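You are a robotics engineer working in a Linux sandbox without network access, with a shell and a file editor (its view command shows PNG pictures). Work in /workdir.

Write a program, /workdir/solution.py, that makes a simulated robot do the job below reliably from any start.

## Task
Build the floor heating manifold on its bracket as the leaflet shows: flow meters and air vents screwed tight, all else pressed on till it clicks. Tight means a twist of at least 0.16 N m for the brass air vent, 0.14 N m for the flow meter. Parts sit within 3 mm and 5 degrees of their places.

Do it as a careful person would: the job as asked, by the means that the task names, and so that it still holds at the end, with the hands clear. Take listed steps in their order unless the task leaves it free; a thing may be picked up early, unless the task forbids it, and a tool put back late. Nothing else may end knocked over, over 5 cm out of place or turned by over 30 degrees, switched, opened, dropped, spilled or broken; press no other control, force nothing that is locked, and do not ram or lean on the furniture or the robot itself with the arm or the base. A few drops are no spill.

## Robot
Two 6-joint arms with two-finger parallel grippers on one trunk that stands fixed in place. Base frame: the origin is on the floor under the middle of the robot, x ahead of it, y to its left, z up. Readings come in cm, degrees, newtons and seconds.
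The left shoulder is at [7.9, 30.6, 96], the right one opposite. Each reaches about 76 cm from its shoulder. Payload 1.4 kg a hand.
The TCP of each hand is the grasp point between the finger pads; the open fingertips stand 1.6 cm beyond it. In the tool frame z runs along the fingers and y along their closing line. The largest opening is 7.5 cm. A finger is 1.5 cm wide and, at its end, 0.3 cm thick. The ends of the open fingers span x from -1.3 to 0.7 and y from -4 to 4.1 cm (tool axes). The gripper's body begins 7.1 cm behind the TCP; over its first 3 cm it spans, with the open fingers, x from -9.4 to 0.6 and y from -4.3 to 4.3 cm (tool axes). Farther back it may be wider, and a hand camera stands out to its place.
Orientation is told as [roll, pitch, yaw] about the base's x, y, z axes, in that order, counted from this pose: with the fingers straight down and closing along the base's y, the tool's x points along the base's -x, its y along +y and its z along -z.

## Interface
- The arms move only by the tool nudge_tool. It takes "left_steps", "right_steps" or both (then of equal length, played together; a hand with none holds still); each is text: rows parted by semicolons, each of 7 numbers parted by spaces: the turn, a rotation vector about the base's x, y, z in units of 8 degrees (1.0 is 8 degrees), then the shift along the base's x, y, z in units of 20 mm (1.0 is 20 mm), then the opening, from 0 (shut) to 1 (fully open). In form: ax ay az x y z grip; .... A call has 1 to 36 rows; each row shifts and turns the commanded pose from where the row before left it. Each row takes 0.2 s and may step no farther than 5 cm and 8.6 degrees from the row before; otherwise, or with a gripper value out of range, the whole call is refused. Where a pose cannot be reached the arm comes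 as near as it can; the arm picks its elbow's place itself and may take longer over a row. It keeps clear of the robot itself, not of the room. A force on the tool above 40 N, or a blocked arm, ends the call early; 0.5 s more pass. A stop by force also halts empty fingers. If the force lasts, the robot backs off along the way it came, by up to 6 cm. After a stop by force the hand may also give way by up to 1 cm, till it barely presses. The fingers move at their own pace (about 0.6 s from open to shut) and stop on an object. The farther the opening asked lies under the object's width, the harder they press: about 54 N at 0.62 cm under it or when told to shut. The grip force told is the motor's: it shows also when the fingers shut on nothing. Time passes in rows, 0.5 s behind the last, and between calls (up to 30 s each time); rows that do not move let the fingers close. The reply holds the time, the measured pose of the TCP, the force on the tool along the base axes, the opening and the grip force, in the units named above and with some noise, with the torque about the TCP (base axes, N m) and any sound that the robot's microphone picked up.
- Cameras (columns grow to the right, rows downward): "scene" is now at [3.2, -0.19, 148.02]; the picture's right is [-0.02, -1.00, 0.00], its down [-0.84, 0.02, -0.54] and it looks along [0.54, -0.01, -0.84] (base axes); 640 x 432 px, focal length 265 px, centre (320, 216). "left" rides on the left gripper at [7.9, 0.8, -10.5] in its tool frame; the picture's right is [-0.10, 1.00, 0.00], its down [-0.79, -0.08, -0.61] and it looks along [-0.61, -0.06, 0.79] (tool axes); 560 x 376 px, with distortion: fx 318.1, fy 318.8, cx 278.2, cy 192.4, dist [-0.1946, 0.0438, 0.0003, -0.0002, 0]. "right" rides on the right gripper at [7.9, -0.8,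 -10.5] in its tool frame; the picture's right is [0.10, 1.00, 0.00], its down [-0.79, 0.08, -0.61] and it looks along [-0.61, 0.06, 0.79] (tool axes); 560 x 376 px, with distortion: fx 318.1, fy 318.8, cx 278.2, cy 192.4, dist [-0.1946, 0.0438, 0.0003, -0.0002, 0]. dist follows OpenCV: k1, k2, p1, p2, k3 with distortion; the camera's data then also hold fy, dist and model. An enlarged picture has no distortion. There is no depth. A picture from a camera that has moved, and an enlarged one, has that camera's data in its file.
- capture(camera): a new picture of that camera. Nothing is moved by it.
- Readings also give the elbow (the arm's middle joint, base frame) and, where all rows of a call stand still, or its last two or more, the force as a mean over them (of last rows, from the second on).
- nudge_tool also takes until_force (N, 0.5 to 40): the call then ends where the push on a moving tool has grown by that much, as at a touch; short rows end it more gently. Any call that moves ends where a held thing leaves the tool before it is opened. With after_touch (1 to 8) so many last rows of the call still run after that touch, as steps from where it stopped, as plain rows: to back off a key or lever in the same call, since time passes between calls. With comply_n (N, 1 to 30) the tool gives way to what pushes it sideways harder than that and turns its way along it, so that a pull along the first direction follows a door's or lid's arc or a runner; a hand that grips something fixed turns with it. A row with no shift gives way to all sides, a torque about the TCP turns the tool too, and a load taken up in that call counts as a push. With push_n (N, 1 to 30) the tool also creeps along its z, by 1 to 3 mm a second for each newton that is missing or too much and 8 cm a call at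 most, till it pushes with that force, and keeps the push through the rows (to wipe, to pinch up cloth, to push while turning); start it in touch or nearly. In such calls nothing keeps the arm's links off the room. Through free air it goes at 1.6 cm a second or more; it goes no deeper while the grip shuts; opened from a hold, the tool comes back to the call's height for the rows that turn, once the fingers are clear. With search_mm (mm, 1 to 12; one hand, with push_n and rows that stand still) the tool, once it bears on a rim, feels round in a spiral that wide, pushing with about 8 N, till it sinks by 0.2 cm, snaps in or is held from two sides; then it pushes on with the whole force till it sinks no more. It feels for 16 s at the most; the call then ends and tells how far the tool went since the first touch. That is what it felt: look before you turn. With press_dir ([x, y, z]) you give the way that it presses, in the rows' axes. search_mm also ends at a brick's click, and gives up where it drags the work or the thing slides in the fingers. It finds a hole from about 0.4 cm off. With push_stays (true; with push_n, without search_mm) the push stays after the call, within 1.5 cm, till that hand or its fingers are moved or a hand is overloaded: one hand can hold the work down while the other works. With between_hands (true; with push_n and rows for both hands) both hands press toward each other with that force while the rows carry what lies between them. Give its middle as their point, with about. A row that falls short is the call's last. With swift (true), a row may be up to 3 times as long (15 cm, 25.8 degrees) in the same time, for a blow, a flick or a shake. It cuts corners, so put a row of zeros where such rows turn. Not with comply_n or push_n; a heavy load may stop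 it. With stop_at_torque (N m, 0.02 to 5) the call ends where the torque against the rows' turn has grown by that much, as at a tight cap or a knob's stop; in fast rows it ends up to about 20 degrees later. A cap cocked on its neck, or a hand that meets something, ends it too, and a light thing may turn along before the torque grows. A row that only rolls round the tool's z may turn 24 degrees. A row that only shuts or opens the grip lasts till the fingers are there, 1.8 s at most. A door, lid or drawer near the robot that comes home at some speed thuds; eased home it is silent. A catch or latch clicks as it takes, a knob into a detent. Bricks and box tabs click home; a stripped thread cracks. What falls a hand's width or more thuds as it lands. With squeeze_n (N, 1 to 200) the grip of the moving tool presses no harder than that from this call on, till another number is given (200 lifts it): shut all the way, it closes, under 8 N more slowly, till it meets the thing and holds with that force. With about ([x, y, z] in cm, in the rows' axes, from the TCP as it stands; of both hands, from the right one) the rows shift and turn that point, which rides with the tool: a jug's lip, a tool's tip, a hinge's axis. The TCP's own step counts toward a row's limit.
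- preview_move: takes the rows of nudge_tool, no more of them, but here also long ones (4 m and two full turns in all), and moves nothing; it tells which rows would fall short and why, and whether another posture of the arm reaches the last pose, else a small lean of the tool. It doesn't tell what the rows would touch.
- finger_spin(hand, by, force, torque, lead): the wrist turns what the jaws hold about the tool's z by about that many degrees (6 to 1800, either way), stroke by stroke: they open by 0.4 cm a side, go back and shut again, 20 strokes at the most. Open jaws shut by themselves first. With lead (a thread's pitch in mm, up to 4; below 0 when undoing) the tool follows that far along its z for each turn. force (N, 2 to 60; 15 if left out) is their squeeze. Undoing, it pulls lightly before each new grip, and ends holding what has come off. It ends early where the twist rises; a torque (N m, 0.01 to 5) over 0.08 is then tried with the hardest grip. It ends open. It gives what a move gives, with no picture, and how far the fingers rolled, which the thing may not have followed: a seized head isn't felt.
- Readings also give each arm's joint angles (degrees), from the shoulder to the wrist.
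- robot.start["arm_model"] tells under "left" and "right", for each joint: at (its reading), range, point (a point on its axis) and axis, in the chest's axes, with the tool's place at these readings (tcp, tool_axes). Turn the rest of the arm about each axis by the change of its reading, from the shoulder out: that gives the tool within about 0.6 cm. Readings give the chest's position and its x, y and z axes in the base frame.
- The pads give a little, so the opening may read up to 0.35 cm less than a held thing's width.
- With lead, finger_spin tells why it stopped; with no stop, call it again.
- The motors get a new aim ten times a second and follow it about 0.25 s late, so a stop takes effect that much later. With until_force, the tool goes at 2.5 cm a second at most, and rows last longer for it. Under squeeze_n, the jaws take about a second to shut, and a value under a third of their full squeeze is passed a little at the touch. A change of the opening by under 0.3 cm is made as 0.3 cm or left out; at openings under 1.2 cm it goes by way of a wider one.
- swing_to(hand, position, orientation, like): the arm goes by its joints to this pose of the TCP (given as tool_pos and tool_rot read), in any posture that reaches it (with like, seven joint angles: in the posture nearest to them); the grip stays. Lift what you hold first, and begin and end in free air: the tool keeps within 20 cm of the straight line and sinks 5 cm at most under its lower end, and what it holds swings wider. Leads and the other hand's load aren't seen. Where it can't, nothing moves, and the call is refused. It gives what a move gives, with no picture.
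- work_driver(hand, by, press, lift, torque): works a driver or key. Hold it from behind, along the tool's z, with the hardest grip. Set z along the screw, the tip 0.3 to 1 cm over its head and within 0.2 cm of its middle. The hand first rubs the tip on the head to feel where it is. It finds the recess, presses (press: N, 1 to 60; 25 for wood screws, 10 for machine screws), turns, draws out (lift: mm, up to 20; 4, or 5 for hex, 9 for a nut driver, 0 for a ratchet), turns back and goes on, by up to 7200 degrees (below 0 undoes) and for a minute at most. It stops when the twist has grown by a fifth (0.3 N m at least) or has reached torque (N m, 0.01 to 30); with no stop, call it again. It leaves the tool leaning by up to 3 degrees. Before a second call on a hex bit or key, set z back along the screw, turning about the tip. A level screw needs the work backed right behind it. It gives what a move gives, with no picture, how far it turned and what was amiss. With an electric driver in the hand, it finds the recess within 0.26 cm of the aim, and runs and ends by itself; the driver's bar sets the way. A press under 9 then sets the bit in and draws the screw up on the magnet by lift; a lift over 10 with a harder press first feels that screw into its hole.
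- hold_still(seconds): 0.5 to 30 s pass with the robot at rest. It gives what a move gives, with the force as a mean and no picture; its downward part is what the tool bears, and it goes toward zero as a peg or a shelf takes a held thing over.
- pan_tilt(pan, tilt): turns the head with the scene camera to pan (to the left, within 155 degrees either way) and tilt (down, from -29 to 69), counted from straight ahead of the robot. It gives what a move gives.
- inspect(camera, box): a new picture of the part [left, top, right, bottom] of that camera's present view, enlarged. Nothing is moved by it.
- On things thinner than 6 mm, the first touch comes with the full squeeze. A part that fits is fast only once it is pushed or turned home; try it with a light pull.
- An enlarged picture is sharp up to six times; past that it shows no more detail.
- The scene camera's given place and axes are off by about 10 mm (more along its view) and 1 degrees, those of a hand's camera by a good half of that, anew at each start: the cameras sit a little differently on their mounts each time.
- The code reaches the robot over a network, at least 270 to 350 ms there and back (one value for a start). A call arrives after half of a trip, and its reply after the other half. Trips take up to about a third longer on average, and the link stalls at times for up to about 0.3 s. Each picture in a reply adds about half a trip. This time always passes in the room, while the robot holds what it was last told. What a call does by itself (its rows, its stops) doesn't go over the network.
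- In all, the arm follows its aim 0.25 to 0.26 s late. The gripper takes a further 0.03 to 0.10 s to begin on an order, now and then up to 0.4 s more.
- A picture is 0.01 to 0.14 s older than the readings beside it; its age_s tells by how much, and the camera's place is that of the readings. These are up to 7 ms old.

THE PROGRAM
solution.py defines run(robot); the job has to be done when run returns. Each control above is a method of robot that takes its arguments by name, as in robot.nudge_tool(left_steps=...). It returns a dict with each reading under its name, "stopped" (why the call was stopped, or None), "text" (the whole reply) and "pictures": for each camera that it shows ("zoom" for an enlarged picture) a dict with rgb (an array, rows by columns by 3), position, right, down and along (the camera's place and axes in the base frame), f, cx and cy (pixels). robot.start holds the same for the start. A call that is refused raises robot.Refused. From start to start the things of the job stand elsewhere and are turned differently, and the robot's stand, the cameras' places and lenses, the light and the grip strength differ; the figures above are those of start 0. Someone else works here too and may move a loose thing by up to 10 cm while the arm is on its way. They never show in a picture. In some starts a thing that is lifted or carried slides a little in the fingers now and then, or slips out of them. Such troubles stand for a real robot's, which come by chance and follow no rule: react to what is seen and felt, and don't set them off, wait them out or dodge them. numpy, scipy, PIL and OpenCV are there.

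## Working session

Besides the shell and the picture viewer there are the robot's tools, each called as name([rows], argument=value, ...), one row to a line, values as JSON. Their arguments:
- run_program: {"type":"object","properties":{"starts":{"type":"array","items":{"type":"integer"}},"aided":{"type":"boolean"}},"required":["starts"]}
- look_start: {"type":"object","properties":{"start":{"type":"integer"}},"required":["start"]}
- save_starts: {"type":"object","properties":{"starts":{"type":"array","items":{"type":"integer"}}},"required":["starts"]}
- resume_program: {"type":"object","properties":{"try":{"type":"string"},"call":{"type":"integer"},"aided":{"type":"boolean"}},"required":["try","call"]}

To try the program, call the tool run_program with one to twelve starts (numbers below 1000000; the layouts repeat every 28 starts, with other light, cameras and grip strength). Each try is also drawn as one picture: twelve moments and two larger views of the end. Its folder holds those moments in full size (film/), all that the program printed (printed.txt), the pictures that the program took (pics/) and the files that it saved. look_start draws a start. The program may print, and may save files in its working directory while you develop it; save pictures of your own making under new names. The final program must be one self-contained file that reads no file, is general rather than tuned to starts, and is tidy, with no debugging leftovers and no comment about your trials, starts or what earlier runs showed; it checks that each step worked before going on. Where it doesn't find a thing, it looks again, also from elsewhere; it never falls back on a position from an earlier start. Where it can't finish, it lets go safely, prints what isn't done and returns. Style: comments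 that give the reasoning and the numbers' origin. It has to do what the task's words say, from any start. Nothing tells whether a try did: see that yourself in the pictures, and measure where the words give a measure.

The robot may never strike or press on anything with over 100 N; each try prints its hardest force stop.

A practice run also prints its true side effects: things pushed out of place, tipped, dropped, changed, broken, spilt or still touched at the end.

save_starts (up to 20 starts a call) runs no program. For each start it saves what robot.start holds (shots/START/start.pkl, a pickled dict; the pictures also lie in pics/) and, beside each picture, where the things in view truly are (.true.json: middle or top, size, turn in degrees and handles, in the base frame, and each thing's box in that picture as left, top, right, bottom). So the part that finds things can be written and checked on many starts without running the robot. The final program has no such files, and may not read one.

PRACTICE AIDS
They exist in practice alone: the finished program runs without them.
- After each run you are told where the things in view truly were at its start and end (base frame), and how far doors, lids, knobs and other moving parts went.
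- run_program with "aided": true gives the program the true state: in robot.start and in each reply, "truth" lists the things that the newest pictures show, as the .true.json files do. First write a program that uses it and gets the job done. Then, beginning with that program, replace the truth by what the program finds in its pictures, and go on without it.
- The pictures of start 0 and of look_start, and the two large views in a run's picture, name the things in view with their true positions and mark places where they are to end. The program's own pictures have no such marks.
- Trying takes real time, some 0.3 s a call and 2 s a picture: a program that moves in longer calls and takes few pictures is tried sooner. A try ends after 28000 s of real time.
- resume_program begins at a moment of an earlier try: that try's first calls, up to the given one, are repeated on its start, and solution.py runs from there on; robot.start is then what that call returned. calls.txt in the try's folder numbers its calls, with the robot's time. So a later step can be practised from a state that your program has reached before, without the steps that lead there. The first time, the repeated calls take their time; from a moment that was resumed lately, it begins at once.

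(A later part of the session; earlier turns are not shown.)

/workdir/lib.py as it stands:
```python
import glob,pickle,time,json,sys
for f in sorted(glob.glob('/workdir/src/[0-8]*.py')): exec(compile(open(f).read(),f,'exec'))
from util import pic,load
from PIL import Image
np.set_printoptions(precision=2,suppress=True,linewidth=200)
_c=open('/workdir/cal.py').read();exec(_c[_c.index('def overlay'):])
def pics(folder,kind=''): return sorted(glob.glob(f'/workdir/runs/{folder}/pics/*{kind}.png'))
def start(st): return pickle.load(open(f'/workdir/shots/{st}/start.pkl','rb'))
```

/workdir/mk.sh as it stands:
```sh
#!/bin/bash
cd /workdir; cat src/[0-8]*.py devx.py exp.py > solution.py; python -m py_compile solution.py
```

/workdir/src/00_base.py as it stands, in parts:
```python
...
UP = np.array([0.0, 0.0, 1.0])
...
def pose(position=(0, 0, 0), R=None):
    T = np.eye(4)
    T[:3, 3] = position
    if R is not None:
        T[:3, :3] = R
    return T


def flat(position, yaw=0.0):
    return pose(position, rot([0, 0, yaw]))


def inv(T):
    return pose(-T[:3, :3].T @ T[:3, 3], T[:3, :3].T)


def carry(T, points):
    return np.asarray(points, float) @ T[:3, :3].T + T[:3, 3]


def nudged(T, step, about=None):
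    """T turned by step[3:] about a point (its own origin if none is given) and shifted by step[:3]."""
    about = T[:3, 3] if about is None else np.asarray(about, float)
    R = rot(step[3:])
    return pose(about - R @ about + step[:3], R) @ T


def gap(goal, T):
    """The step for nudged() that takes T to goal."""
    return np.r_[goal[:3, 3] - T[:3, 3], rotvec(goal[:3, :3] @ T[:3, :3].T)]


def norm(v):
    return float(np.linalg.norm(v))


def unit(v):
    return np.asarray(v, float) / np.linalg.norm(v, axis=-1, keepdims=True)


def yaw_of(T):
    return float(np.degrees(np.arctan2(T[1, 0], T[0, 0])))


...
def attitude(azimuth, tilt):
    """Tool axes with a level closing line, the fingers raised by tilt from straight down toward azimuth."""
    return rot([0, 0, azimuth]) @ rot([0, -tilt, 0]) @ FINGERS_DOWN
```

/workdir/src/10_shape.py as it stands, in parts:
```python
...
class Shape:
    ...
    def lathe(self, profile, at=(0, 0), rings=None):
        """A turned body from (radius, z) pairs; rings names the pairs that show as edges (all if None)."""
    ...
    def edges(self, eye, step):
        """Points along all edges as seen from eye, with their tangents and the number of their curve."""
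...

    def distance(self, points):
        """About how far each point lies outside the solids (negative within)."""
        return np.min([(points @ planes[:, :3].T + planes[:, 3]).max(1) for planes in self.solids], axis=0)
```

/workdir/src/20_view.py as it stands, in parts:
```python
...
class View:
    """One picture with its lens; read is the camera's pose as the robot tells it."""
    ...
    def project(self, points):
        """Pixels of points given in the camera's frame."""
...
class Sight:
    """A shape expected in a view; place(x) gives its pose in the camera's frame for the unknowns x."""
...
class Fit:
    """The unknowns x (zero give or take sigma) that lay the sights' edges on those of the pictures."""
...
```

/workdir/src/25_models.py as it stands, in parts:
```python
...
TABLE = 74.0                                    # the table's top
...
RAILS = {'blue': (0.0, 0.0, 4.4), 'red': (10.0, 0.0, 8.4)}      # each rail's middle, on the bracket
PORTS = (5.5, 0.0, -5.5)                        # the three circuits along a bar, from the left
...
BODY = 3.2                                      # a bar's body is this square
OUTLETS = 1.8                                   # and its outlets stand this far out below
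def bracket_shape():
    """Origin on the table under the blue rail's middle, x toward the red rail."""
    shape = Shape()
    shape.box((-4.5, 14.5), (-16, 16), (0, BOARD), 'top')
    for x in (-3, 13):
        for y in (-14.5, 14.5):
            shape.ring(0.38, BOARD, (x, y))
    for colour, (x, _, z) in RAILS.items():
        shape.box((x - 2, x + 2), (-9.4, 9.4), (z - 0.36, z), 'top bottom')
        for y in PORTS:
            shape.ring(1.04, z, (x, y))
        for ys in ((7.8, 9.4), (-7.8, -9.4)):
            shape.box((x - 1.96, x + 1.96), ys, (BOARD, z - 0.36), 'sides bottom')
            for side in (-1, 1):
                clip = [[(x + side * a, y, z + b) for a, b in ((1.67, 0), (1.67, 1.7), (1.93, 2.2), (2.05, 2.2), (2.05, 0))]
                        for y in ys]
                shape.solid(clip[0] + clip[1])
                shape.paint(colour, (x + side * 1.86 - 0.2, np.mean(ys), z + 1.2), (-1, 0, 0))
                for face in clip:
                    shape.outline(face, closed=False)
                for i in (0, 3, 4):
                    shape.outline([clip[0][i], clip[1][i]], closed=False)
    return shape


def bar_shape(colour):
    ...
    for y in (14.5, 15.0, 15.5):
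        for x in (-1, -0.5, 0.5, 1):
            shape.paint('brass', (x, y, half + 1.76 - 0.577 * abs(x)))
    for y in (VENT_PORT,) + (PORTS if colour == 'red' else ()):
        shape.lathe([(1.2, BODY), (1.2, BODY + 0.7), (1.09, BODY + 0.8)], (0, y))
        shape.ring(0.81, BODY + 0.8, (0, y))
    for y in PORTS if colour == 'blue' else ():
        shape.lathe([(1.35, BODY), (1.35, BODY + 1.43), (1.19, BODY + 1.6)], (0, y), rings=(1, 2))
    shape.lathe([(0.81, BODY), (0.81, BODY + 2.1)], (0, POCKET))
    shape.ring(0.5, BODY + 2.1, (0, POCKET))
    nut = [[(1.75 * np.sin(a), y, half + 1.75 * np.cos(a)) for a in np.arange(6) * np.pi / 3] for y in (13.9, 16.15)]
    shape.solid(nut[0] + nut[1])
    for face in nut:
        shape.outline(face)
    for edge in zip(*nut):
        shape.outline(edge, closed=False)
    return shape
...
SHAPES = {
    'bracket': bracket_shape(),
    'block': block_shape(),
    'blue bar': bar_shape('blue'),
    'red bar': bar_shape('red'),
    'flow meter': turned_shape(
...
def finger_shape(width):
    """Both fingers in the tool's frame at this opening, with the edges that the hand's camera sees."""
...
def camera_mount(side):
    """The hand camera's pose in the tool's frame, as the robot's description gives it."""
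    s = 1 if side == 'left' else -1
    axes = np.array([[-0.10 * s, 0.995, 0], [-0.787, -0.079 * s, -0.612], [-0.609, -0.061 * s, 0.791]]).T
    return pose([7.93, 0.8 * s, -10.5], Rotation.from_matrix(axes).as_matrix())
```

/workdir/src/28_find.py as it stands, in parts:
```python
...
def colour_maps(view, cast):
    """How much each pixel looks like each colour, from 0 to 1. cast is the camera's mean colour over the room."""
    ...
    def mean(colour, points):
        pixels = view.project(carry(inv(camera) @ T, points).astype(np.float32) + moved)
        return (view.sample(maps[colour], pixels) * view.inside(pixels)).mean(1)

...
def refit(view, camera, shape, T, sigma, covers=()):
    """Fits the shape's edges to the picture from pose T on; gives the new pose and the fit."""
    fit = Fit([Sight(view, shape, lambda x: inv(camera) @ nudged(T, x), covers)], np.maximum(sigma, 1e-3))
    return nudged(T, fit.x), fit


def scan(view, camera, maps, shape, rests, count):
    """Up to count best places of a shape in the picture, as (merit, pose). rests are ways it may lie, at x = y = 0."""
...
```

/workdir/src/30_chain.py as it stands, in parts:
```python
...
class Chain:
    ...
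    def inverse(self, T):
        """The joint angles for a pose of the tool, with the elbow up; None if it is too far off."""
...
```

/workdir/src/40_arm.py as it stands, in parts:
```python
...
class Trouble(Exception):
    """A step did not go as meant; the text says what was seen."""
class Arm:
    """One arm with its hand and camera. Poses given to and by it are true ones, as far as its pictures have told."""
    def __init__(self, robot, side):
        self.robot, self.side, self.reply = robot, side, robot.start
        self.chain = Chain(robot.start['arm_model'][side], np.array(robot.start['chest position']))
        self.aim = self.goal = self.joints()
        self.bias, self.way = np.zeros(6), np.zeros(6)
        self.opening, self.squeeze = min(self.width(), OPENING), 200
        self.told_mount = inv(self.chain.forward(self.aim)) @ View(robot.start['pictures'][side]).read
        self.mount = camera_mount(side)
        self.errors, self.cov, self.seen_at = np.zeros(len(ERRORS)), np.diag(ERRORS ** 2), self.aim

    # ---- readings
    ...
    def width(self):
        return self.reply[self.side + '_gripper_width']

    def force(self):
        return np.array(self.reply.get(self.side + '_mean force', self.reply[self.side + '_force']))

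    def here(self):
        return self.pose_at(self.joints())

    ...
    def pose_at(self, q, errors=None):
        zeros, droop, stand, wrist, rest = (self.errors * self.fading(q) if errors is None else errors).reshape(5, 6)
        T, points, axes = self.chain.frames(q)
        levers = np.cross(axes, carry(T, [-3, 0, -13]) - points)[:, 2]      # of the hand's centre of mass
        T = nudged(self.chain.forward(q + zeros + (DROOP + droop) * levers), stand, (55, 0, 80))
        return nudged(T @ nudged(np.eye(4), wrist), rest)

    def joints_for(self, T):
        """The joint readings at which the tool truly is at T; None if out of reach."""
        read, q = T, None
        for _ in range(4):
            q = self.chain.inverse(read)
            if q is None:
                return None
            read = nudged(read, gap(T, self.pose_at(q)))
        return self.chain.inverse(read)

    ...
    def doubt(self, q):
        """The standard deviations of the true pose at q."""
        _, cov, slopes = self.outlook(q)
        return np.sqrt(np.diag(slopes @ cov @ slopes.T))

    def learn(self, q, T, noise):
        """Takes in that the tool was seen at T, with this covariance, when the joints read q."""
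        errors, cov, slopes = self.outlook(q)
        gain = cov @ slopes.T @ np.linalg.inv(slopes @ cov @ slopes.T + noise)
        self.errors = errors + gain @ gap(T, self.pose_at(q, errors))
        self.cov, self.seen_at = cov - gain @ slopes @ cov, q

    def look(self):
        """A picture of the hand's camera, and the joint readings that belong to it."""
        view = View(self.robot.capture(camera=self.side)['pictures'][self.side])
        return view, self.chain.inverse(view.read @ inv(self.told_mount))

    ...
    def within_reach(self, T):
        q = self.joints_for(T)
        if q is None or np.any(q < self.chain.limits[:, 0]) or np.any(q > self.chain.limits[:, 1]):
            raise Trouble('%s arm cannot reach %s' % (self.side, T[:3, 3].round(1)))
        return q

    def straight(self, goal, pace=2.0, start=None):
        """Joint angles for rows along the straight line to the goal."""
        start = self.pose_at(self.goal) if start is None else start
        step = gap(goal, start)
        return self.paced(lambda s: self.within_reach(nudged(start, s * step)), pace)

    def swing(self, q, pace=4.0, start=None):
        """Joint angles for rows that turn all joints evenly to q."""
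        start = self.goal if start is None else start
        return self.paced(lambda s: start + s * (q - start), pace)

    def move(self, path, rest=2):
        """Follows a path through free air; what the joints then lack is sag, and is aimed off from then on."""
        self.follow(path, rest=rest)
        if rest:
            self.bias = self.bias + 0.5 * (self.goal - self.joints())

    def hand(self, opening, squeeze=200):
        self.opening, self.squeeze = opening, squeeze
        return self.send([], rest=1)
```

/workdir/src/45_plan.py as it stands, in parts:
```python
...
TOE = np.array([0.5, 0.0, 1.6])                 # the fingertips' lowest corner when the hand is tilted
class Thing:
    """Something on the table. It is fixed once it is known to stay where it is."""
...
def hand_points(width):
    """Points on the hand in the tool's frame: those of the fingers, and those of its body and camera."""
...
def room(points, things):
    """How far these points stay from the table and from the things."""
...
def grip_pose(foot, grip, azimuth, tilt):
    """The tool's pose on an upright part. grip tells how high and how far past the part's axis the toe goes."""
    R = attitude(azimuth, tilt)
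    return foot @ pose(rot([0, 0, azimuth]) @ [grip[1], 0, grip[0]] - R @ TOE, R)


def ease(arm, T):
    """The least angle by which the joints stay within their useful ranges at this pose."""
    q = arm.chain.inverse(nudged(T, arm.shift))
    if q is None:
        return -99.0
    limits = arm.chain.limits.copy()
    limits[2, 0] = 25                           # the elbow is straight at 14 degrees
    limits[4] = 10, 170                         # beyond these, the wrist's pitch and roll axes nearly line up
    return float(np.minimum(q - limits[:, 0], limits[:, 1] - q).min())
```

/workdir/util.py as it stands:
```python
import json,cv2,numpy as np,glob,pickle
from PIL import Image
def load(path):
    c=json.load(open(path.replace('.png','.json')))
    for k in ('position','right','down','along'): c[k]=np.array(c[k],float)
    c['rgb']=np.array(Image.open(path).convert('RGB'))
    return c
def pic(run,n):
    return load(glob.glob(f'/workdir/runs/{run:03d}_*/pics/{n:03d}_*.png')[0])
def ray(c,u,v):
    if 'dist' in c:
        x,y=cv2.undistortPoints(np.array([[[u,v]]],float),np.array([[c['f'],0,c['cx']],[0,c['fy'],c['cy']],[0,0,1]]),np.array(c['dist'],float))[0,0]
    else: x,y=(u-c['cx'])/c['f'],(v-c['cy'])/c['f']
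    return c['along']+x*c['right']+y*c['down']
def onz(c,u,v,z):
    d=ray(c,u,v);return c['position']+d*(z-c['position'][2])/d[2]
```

```bash
cd /workdir; python - <<'EOF'
p='src/45_plan.py';s=open(p).read()
s=s.replace("q = arm.chain.inverse(nudged(T, arm.shift))","q = arm.joints_for(T, 1)")
open(p,'w').write(s)
p='src/40_arm.py';s=open(p).read()
s=s.replace('''    def joints_for(self, T):''','''    def joints_for(self, T, rounds=3):''').replace("        read, q = T, None\n        for _ in range(4):","        read = T\n        for _ in range(rounds):")
s=s.replace("        self.mount = camera_mount(side)\n","        self.mount = camera_mount(side)\n        self.held, self.hold = None, None      # the thing in the fingers, and its pose in the tool's frame\n")
open(p,'w').write(s)
EOF
cat > src/50_cell.py <<'EOF'


# ---------------------------------------------------------------- what is known of the table, and how it is kept up

KIT = {'blue bar': 1, 'red bar': 1, 'flow meter': 3, 'air vent': 2, 'collar': 3, 'valve head': 3,
       'blue thermometer': 1, 'red thermometer': 1}
# How high each thing's origin stands above the table as delivered: on the bars' rest, or sunk in the drilled block.
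STOCK = {'blue bar': 2.6, 'red bar': 2.6, 'flow meter': 1.4, 'air vent': 1.4, 'collar': 0, 'valve head': 0,
         'blue thermometer': 0.2, 'red thermometer': 0.2}
PARKED = {'left': pose([28, 44, 100], attitude(30, 10)), 'right': pose([25, -48, 100], attitude(-40, 10))}


class Cell:
    """The robot at its table: the things on it, the pictures that tell where they are, and moves that keep clear."""

    def __init__(self, robot):
        self.robot, self.things = robot, []
        self.arms = {side: Arm(robot, side) for side in ('left', 'right')}

    def note(self, *words):
        pass

    def named(self, name, fixed=False):
        return [thing for thing in self.things if thing.name == name and thing.fixed == fixed]

    # ---- the head's camera

    def head_view(self, point, width):
        """An enlarged picture round a point, about so many cm wide there."""
        seen = carry(inv(self.head), point)
        size = np.array([self.scene.width, self.scene.height]) * min(width * self.scene.focal[0] / seen[2] / self.scene.width, 1)
        corner = np.clip(self.scene.project(seen) - size / 2, 0, [self.scene.width, self.scene.height] - size)
        box = [int(v) for v in (*corner, *(corner + size))]
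        return View(self.robot.inspect(camera='scene', box=box)['pictures']['zoom'])

    def find_bracket(self):
        """The bracket on the level table is the datum: the head camera's pose is corrected to agree with it."""
        self.robot.pan_tilt(pan=-5, tilt=55)
        self.scene = View(self.robot.capture(camera='scene')['pictures']['scene'])
        self.head, self.cast = self.scene.read, self.scene.rgb.reshape(-1, 3).mean(0)
        shape = SHAPES['bracket']
        for y in (0, -25, 25):
            view = self.head_view([55, y, TABLE], 62)
            found = scan(view, view.read, colour_maps(view, self.cast), shape,
                         [flat([0, 0, TABLE], yaw) for yaw in range(-40, 41, 4)], 2)
            if found and found[0][0] > 0.45:
                break
        else:
            raise Trouble('the bracket is not in sight')
        view = self.head_view(carry(found[0][1], [5, 0, 3]), 40)
        seen, fit = refit(view, view.read, shape, found[0][1], [1, 1, 1, 0.7, 0.7, 1])
        self.bracket = Thing('bracket', flat([*seen[:2, 3], TABLE], yaw_of(seen)), fixed=True)
        self.head = self.bracket.pose @ inv(seen) @ view.read
        self.things = [self.bracket]
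        self.note('bracket', fit.support, self.bracket.pose[:2, 3], yaw_of(seen))

    def survey(self):
        """Finds all loose things anew; both arms must be parked."""
        views = [self.head_view([52, y, TABLE], 58) for y in (24, -5, -34)]
        maps = [colour_maps(view, self.cast) for view in views]
        self.things = [thing for thing in self.things if thing.fixed]
        for name, count in KIT.items():
            count -= len(self.named(name, fixed=True))
            yaws = range(30, 151, 4) if name.endswith('bar') else [0]
            rests = [flat([0, 0, TABLE + STOCK[name]], yaw) for yaw in yaws]
            found = [f for view, colours in zip(views, maps) if count
                     for f in scan(view, self.head, colours, SHAPES[name], rests, count + 2)]
            for merit, T in sorted(found, key=lambda f: -f[0]):
                middle = carry(T, np.vstack(SHAPES[name].corners).mean(0))
                if merit > 0.3 and len(self.named(name)) < count and room(middle[None], self.things) > 0.5:
                    self.things.append(Thing(name, flat([*T[:2, 3], TABLE + STOCK[name]], yaw_of(T))))
                    self.note('found', name, merit, T[:2, 3], yaw_of(T))

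    # ---- the hands' cameras

    def covers(self, arm, T, but):
        """All that may hide a thing from the camera of a hand at T."""
        to_camera = inv(T @ arm.mount)
        covers = [(finger_shape(arm.width()), inv(arm.mount), 0.1)]
        if arm.held and arm.held is not but:
            covers.append((arm.held.shape, inv(arm.mount) @ arm.hold, 0.1))
        return covers + [(thing.shape, to_camera @ thing.pose, 0.0 if thing.fixed else 0.1)
                         for thing in self.things if thing is not but and thing is not arm.held]

    def locate_hand(self, arm, view, q):
        """Learns the hand's true pose from the fixed things in its picture."""
        T, sigma = arm.pose_at(q), 1.5 * arm.doubt(q)
        sights = [Sight(view, thing.shape, lambda x, P=thing.pose: inv(nudged(T, x) @ arm.mount) @ P,
                        lambda x, thing=thing: self.covers(arm, nudged(T, x), thing))
                  for thing in self.things if thing.fixed and thing is not arm.held]
        fit = Fit(sights, sigma)
        self.note('  hand', fit.support, fit.count, fit.x, np.sqrt(np.diag(fit.cov))[:3])
        if fit.support > 0.5 and fit.count > 60:
            arm.learn(q, nudged(T, fit.x), 4 * fit.cov + np.diag([0.02, 0.02, 0.02, 0.05, 0.05, 0.05]) ** 2)
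            return True
        return False

    def locate_thing(self, arm, view, q, thing, sigma):
        """Corrects a thing's pose by the hand's picture; gives the share of its edges that were found."""
        T = arm.pose_at(q)
        seen, fit = refit(view, T @ arm.mount, thing.shape, thing.pose, sigma, self.covers(arm, T, thing))
        self.note('  thing', thing.name, fit.support, fit.count, fit.x)
        if fit.support > 0.45:
            thing.pose = seen
        return fit.support

    def locate_held(self, arm, view, q, sigma):
        """Measures how the held thing sits in the fingers; gives the share of its edges that were found."""
        hold = arm.hold
        fit = Fit([Sight(view, arm.held.shape, lambda x: inv(arm.mount) @ nudged(hold, x, TOE),
                         self.covers(arm, arm.pose_at(q), arm.held))], sigma)
        self.note('  held', fit.support, fit.count, fit.x)
        if fit.support > 0.45:
            arm.hold = nudged(hold, fit.x, TOE)
        return fit.support

    def calibrate_mount(self, arm):
        """The fingers show where the camera truly sits on the hand."""
        view = View(self.robot.start['pictures'][arm.side])
        fit = Fit([Sight(view, finger_shape(arm.width()), lambda x: nudged(inv(arm.mount), x))], [0.5] * 3 + [0.6] * 3)
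        arm.mount = inv(nudged(inv(arm.mount), fit.x))
        self.note('mount', fit.support, fit.x)

    def calibrate(self, arm):
        """Three looks at the bracket in differing postures tell most of the arm's errors."""
        side = 1 if arm.side == 'left' else -1
        for x, y, z, azimuth, tilt in ((-8, 10, 17, 30, 35), (-3, 9, 16, 65, 52), (2, 2, 17, 5, 55)):
            self.travel(arm, self.bracket.pose @ pose([x, side * y, z], attitude(-side * azimuth, tilt)))
            self.locate_hand(arm, *arm.look())

    # ---- moves that keep clear

    def clearance(self, arm, T):
        """How far the hand at T and what it holds stay from everything else."""
        points = list(hand_points(arm.opening if arm.held is None else arm.width()))
        if arm.held:
            points.append(carry(arm.hold, arm.held.shape.hull()))
        return room(carry(T, np.vstack(points)), [thing for thing in self.things if thing is not arm.held])

    def raised(self, arm, T, height):
        """T at this height at least, drawn back toward the shoulder as far as reach demands."""
        back = unit(np.r_[arm.chain.points[0, :2] - T[:2, 3], 0])
        for pull in range(12):
            lifted = nudged(T, np.r_[pull * back + max(height - T[2, 3], 0) * UP, 0, 0, 0])
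            if ease(arm, lifted) > 0:
                return lifted
        return T

    def travel(self, arm, goal, rest=3):
        """Goes to the goal, rising on the way as far as is needed to pass 2 cm clear of everything."""
        start, end = arm.pose_at(arm.goal), arm.within_reach(goal)
        pace = 2.5 if arm.held else 4.0
        margin = min(2.0, self.clearance(arm, start) - 0.1, self.clearance(arm, goal) - 0.1)
        for height in min(start[2, 3], goal[2, 3]) + np.array([0, 3, 6, 9, 12, 16, 20]):
            stops = [arm.goal] + [arm.within_reach(self.raised(arm, T, height)) for T in (start, goal) if T[2, 3] < height] + [end]
            legs = [(a, b) for a, b in zip(stops, stops[1:])]
            if all(self.clearance(arm, arm.pose_at(q)) > margin for a, b in legs for q in arm.swing(b, 1.5, a)):
                break
        arm.move([q for a, b in legs for q in arm.swing(b, pace, a)], rest)

    def park(self, arm):
        self.travel(arm, PARKED[arm.side], rest=0)
EOF
python - <<'EOF'
p='/workdir/src/10_shape.py';s=open(p).read()
s=s.replace('''    def distance(self, points):''','''    def hull(self):
        """Points on the solids, a centimetre or less apart along their outer edges."""
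        points = np.vstack(self.corners)
        outer = points[ConvexHull(points).vertices]
        if np.ptp(points, axis=0).max() < 10:
            return outer
        return np.vstack([np.linspace(p, p * [1, 0, 1], 16) for p in outer] + [points[::3]])

    def distance(self, points):''')
open(p,'w').write(s)
p='/workdir/src/25_models.py';s=open(p).read()
s=s.replace('''    shape.lathe([(0.81, BODY), (0.81''','''    for y in PORTS:
        shape.lathe([(0.9, -OUTLETS), (0.9, 0)], (0, y), rings=(0,))
    shape.lathe([(0.81, BODY), (0.81''')
open(p,'w').write(s)
EOF
cat > devx.py <<'EOF'
import pickle,time,os,sys,json
np.set_printoptions(precision=2,suppress=True,linewidth=200)
NAMES={'red flow bar':'red bar','blue return bar':'blue bar','flow meter':'flow meter','red locking collar':'collar','brass air vent':'air vent','white valve head':'valve head','red thermometer':'red thermometer','blue thermometer':'blue thermometer'}
def said(t): return [l for l in t.split('\n') if l and not l.startswith(('left','right','chest','head','time','stops so'))]
class Proxy:
    def __init__(s,robot,n=0): s.rb=robot;s.n=n;s.start=robot.start;s.Refused=robot.Refused;s.truth=[];s.t=0
    def __getattr__(s,k):
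        if k.startswith('__') or k=='rb': raise AttributeError(k)
        def f(**kw):
            s.n+=1;r=getattr(s.rb,k)(**kw)
            if 'truth' in r and k in('capture','inspect'): s.truth=r['truth']
            s.t=r.get('time',s.t)
            if k=='nudge_tool' and said(r['text']): print('   [%d] SAID'%s.n,said(r['text']))
            return r
        return f
    def __getstate__(s): return dict(n=s.n,t=s.t,truth=[])
def _note(self,*w): print('[%d %.0f]'%(self.robot.n,self.robot.t),*[round(float(x),2) if isinstance(x,(float,np.floating)) else x for x in w])
Cell.note=_note
def _ns():
    import types;m=types.ModuleType('devns');m.__dict__.update(globals());sys.modules['devns']=m
    for v in list(globals().values()):
        if isinstance(v,type) and v.__module__ in('<run_path>','devns','__main__'): v.__module__='devns'
def save(c,tag):
    _ns();pickle.dump(c,open('ck_%s.pkl'%tag,'wb'));print('CHECKPOINT',tag,c.robot.n)
def restore(robot,path):
    _ns();c=pickle.load(open('/workdir/runs/'+path,'rb'));c.robot.__dict__.update(rb=robot,start=robot.start,Refused=robot.Refused);return c
def show(a,tag):
    r=a.reply;k=a.side;T=a.here()
    print('[%d %.0f]'%(a.robot.n,r['time']),tag,'err',gap(T,a.pose_at(a.goal)),'p',T[:3,3],'F',a.force(),r[k+'_torque'],r[k+'_gripper_width'],r[k+'_finger_force'])
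def truth(c,name,near=None):
    ts=[t for t in c.robot.truth if NAMES.get(t['name'])==name]
    if near is not None: ts=sorted(ts,key=lambda t:norm(np.array(t['centre'])-near))[:1]
    print('   TRUTH',name,*['%s yaw %s tilt %s z %s;'%(t['centre'],t['yaw'],t['tilt'],t['foot_top_z']) for t in ts])
def hzoom(c,arm,P,k=3):
    v=arm.robot.start['pictures'][arm.side] if 0 else None
    p=carry(inv(arm.here()@arm.mount),P);u,w=278+300*p[0]/p[2],192+300*p[1]/p[2];a,b=280/k,188/k
    u=np.clip(u,a,560-a);w=np.clip(w,b,376-b)
    return c.robot.inspect(camera=arm.side,box=[int(u-a),int(w-b),int(u+a),int(w+b)])
def up(T,h): return nudged(T,[0,0,h,0,0,0])
EOF
cat > exp.py <<'EOF'
def plan_bar(c,L,bar,seat,grip):
    res=[];f,b=hand_points(4.5)
    for tilt in range(30,66,5):
        for az in range(-60,11,5):
            Tp=grip_pose(bar.pose,grip,az,tilt);Ts=grip_pose(seat,grip,az,tilt)
            e=min(ease(L,up(T,h)) for T,h in ((Tp,0),(Tp,8),(Ts,0),(Ts,5)))
            if e<0: continue
            rm=min(room(carry(Tp,b),c.things),room(carry(Ts,b),c.things))
            res.append((min(e,rm*10,20)-.05*abs(az)-.05*tilt,e,rm,tilt,az))
    print(max(res));return max(res)[3:]
def run(robot):
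    c=Cell(Proxy(robot));L,R=c.arms['left'],c.arms['right']
    for a in (L,R): c.calibrate_mount(a);c.park(a)
    c.find_bracket();c.survey();c.calibrate(L);save(c,'cal')
    bar=c.named('blue bar')[0];seat=c.bracket.pose@pose(RAILS['blue']);grip=(BODY+.45,.1)
    tilt,az=plan_bar(c,L,bar,seat,grip);L.opening=5
    c.travel(L,up(grip_pose(bar.pose,grip,az,tilt),5));show(L,'above')
    c.locate_thing(L,*L.look(),bar,[.5,.5,.3,1,1,1.5]);truth(c,'blue bar')
    L.move(L.straight(up(grip_pose(bar.pose,grip,az,tilt),1.5)));show(L,'near')
    c.locate_thing(L,*L.look(),bar,[.2,.2,.2,.5,.5,.5])
    T=grip_pose(bar.pose,grip,az,tilt);L.move(L.straight(T,1));show(L,'at');L.move([L.goal]);show(L,'at')
    L.hand(0);show(L,'shut');L.held,L.hold=bar,inv(L.here())@bar.pose
    c.locate_held(L,*L.look(),[.2,.1,.2,2,2,2])
    L.move(L.straight(up(T,4),1));show(L,'lift');L.move([L.goal]);show(L,'lift')
    c.locate_held(L,*L.look(),[.2,.1,.2,2,3,2]);truth(c,'blue bar');print(gap(L.here()@L.hold,bar.pose))
    c.head_view(bar.pose[:3,3],40)
    c.travel(L,up(seat@inv(L.hold),5));show(L,'over');save(c,'over')
    v,q=L.look();c.locate_held(L,v,q,[.2,.1,.2,2,3,2]);c.locate_hand(L,v,q);truth(c,'blue bar');print(gap(L.here()@L.hold,seat))
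    c.head_view(seat[:3,3],40)
EOF
./mk.sh
```

```text
(no output)
```

run_program(starts=[0], aided=true)

```text
start 0: the program crashed; ended at 50 s after 24 calls; force stops 0; side effects: none; picture: runs/014_start0/film.png
truly, at the start (base frame, cm): red flow bar middle [49.3, 28.2, 78.3], turned 23.0 degrees; blue return bar middle [52.4, 20.8, 78.3], turned 23.0 degrees; flow meter middle [68.7, -28.8, 78.6], turned -97.0 degrees; flow meter middle [68.0, -34.7, 78.6], turned -97.0 degrees; flow meter middle [67.2, -40.7, 78.6], turned -97.0 degrees; red locking collar middle [45.2, 4.8, 74.9], turned -81.0 degrees; red locking collar middle [41.5, -7.4, 74.9], turned -108.0 degrees; red locking collar middle [44.7, -14.5, 74.9], turned -66.0 degrees; brass air vent middle [62.7, -28.1, 78.3], turned -97.0 degrees; brass air vent middle [61.3, -40.0, 78.3], turned -97.0 degrees; white valve head middle [44.8, -20.9, 76.7], turned -63.0 degrees; white valve head middle [46.9, -34.9, 76.7], turned -100.0 degrees; white valve head middle [43.7, -44.6, 76.7], turned -88.0 degrees; red thermometer middle [56.2, -27.3, 75.8], turned -97.0 degrees; blue thermometer middle [54.8, -39.2, 75.8], turned -97.0 degrees; bar rest middle [51.5, 24.8, 75.3], turned -67.0 degrees
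truly, at the end (base frame, cm): red flow bar middle [49.3, 28.2, 78.3], turned 23.0 degrees; blue return bar middle [51.5, 21.0, 78.3], turned 26.0 degrees; flow meter middle [68.7, -28.8, 78.6], turned -97.0 degrees; flow meter middle [68.0, -34.7, 78.6], turned -97.0 degrees; flow meter middle [67.2, -40.7, 78.6], turned -97.0 degrees; red locking collar middle [45.2, 4.8, 74.9], turned -81.0 degrees; red locking collar middle [41.5, -7.4, 74.9], turned -108.0 degrees; red locking collar middle [44.7, -14.5, 74.9], turned -66.0 degrees; brass air vent middle [62.7, -28.1, 78.3], turned -97.0 degrees; brass air vent middle [61.3, -40.0, 78.3], turned -97.0 degrees; white valve head middle [44.8, -20.9, 76.7], turned -63.0 degrees; white valve head middle [46.9, -34.9, 76.7], turned -100.0 degrees; white valve head middle [43.7, -44.6, 76.7], turned -88.0 degrees; red thermometer middle [56.2, -27.3, 75.8], turned -97.0 degrees; blue thermometer middle [54.8, -39.2, 75.8], turned -97.0 degrees; bar rest middle [51.6, 24.8, 75.3], turned -67.0 degrees
9 6] found collar 0.65 [ 45.32 -14.02] -0.0
[9 6] found valve head 0.7 [ 47.59 -34.49] -0.0
[9 6] found valve head 0.64 [ 44.32 -44.17] -0.0
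[9 6] found valve head 0.61 [ 45.45 -20.47] 0.01
[9 6] found blue thermometer 0.75 [ 55.55 -38.83] 0.0
[9 6] found red thermometer 0.69 [ 56.94 -26.89] 0.0
[11 26]   hand 0.76 946 [ 0.44  0.06  0.71 -1.31 -1.95  0.09] [0.02 0.02 0.02]
[13 30]   hand 0.73 848 [ 0.01  0.12  0.01  0.3   0.11 -0.05] [0.02 0.02 0.02]
[15 34]   hand 0.79 635 [ 0.13  0.1  -0.01 -0.04 -0.2  -0.11] [0.02 0.03 0.01]
CHECKPOINT cal 15
(15.25, 26.0955457585942, 3.0, 40, -55)
[16 39] above err [-0.12  0.11 -0.12 -0.31  0.27  0.05] p [53.37 21.13 86.68] F [ 1.25 -0.36 -0.45] [-0.03, -0.01, -0.03] 4.99 0.2
[17 39]   thing blue bar 0.77 344 [0.08 0.62 0.02 0.68 0.15 0.15]
   TRUTH blue bar [52.4, 20.8, 78.3] yaw 23.0 tilt 0 z [74.8, 81.9];
[18 41] near err [ 0.18 -0.05 -0.13 -0.26 -0.25 -0.33] p [53.77 21.53 83.18] F [-0.24 -0.01  0.66] [-0.04, 0.05, 0.03] 4.99 0.0
[19 41]   thing blue bar 0.74 350 [-0.06  0.04 -0.13  0.38  0.22 -0.28]
[20 44] at err [ 0.03 -0.11 -0.    0.06  0.07 -0.2 ] p [53.58 21.48 81.68] F [-0.24  0.1   1.07] [-0.05, 0.04, -0.01] 4.99 0.0
[21 45] at err [ 0.04 -0.07 -0.01  0.05  0.07 -0.15] p [53.59 21.52 81.67] F [-0.85  0.26  0.61] [0.01, 0.02, 0.05] 4.99 0.1
[22 47] shut err [ 0.22  0.16  0.08  0.61 -0.46  0.  ] p [53.78 21.74 81.77] F [-0.45 -0.76  3.57] [-0.09, -0.24, 0.01] 2.61 53.9
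[23 47]   held 0.71 379 [ 0.05 -0.1  -0.05  0.   -0.26  0.17]
   [24] SAID ['stopped in row 8 (left hand): the held thing left the tool; the commanded pose is now the measured one']
Traceback (most recent call last):
  File "solution.py", line 1118, in run
    L.move(L.straight(up(T,4),1));show(L,'lift');L.move([L.goal]);show(L,'lift')
    ~~~~~~^^^^^^^^^^^^^^^^^^^^^^^
  File "solution.py", line 826, in move
    self.follow(path, rest=rest)
    ~~~~~~~~~~~^^^^^^^^^^^^^^^^^
  File "solution.py", line 790, in follow
    return self.send(aims, rest, **options)
           ~~~~~~~~~^^^^^^^^^^^^^^^^^^^^^^^
  File "solution.py", line 780, in send
    raise Trouble('%s arm %s' % (self.side, self.reply['stopped']))
devns.Trouble: left arm stopped in row 8 (left hand): the held thing left the tool; the commanded pose is now the measured one
```

```bash
cd /workdir; cat > last.sh <<'EOF'
#!/bin/bash
cd /workdir; d=$(ls -d runs/* | tail -1); echo $d; cat $d/printed.txt | cut -c1-${2:-230} | tail -${1:-200}
EOF
chmod +x last.sh; ./last.sh | head -40
```

```text
runs/014_start0
[0 0] mount 0.91 [ 0.34  0.1   0.44 -0.16 -0.19 -0.38]
[1 2] mount 0.94 [ 0.24  0.24  0.32  0.04  0.5  -0.19]
[6 6] bracket 0.87 [53.25 -6.1 ] -0.11
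[9 6] found blue bar 0.81 [53.79 21.48] 112.48
[9 6] found red bar 0.7 [50.78 28.87] 112.38
[9 6] found flow meter 0.77 [ 68.62 -34.32] -0.0
[9 6] found flow meter 0.74 [ 69.31 -28.36] 0.0
[9 6] found flow meter 0.65 [ 67.89 -40.28] -0.01
[9 6] found air vent 0.66 [ 61.91 -39.55] -0.0
[9 6] found air vent 0.6 [ 63.33 -27.64] -0.0
[9 6] found collar 0.84 [45.85  5.15] -0.0
[9 6] found collar 0.8 [42.13 -6.99] -0.0
[9 6] found collar 0.65 [ 45.32 -14.02] -0.0
[9 6] found valve head 0.7 [ 47.59 -34.49] -0.0
[9 6] found valve head 0.64 [ 44.32 -44.17] -0.0
[9 6] found valve head 0.61 [ 45.45 -20.47] 0.01
[9 6] found blue thermometer 0.75 [ 55.55 -38.83] 0.0
[9 6] found red thermometer 0.69 [ 56.94 -26.89] 0.0
[11 26]   hand 0.76 946 [ 0.44  0.06  0.71 -1.31 -1.95  0.09] [0.02 0.02 0.02]
[13 30]   hand 0.73 848 [ 0.01  0.12  0.01  0.3   0.11 -0.05] [0.02 0.02 0.02]
[15 34]   hand 0.79 635 [ 0.13  0.1  -0.01 -0.04 -0.2  -0.11] [0.02 0.03 0.01]
CHECKPOINT cal 15
(15.25, 26.0955457585942, 3.0, 40, -55)
[16 39] above err [-0.12  0.11 -0.12 -0.31  0.27  0.05] p [53.37 21.13 86.68] F [ 1.25 -0.36 -0.45] [-0.03, -0.01, -0.03] 4.99 0.2
[17 39]   thing blue bar 0.77 344 [0.08 0.62 0.02 0.68 0.15 0.15]
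   TRUTH blue bar [52.4, 20.8, 78.3] yaw 23.0 tilt 0 z [74.8, 81.9];
[18 41] near err [ 0.18 -0.05 -0.13 -0.26 -0.25 -0.33] p [53.77 21.53 83.18] F [-0.24 -0.01  0.66] [-0.04, 0.05, 0.03] 4.99 0.0
[19 41]   thing blue bar 0.74 350 [-0.06  0.04 -0.13  0.38  0.22 -0.28]
[20 44] at err [ 0.03 -0.11 -0.    0.06  0.07 -0.2 ] p [53.58 21.48 81.68] F [-0.24  0.1   1.07] [-0.05, 0.04, -0.01] 4.99 0.0
[21 45] at err [ 0.04 -0.07 -0.01  0.05  0.07 -0.15] p [53.59 21.52 81.67] F [-0.85  0.26  0.61] [0.01, 0.02, 0.05] 4.99 0.1
[22 47] shut err [ 0.22  0.16  0.08  0.61 -0.46  0.  ] p [53.78 21.74 81.77] F [-0.45 -0.76  3.57] [-0.09, -0.24, 0.01] 2.61 53.9
[23 47]   held 0.71 379 [ 0.05 -0.1  -0.05  0.   -0.26  0.17]
   [24] SAID ['stopped in row 8 (left hand): the held thing left the tool; the commanded pose is now the measured one']
Traceback (most recent call last):
  File "solution.py", line 1118, in run
```

```bash
cd /workdir && ls && wc -l src/*.py devx.py exp.py lib.py
```

```text
__pycache__
c1.py
c2.py
c3.py
c4.py
c5.py
c6.py
cal.py
dev.py
devarm.py
devx.py
exp.py
kin.py
last.sh
lib.py
mk.sh
montage.py
pics
runs
shots
solution.py
src
start0
t1.py
t2.py
t3.py
t4.py
t5.py
t6.py
t7.py
t8.py
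tmp
util.py
   76 src/00_base.py
  107 src/10_shape.py
  199 src/20_view.py
  146 src/25_models.py
   69 src/28_find.py
   63 src/30_chain.py
  172 src/40_arm.py
   61 src/45_plan.py
  162 src/50_cell.py
   39 devx.py
   29 exp.py
    8 lib.py
 1131 total
```

View /workdir/runs/014_start0/film.png

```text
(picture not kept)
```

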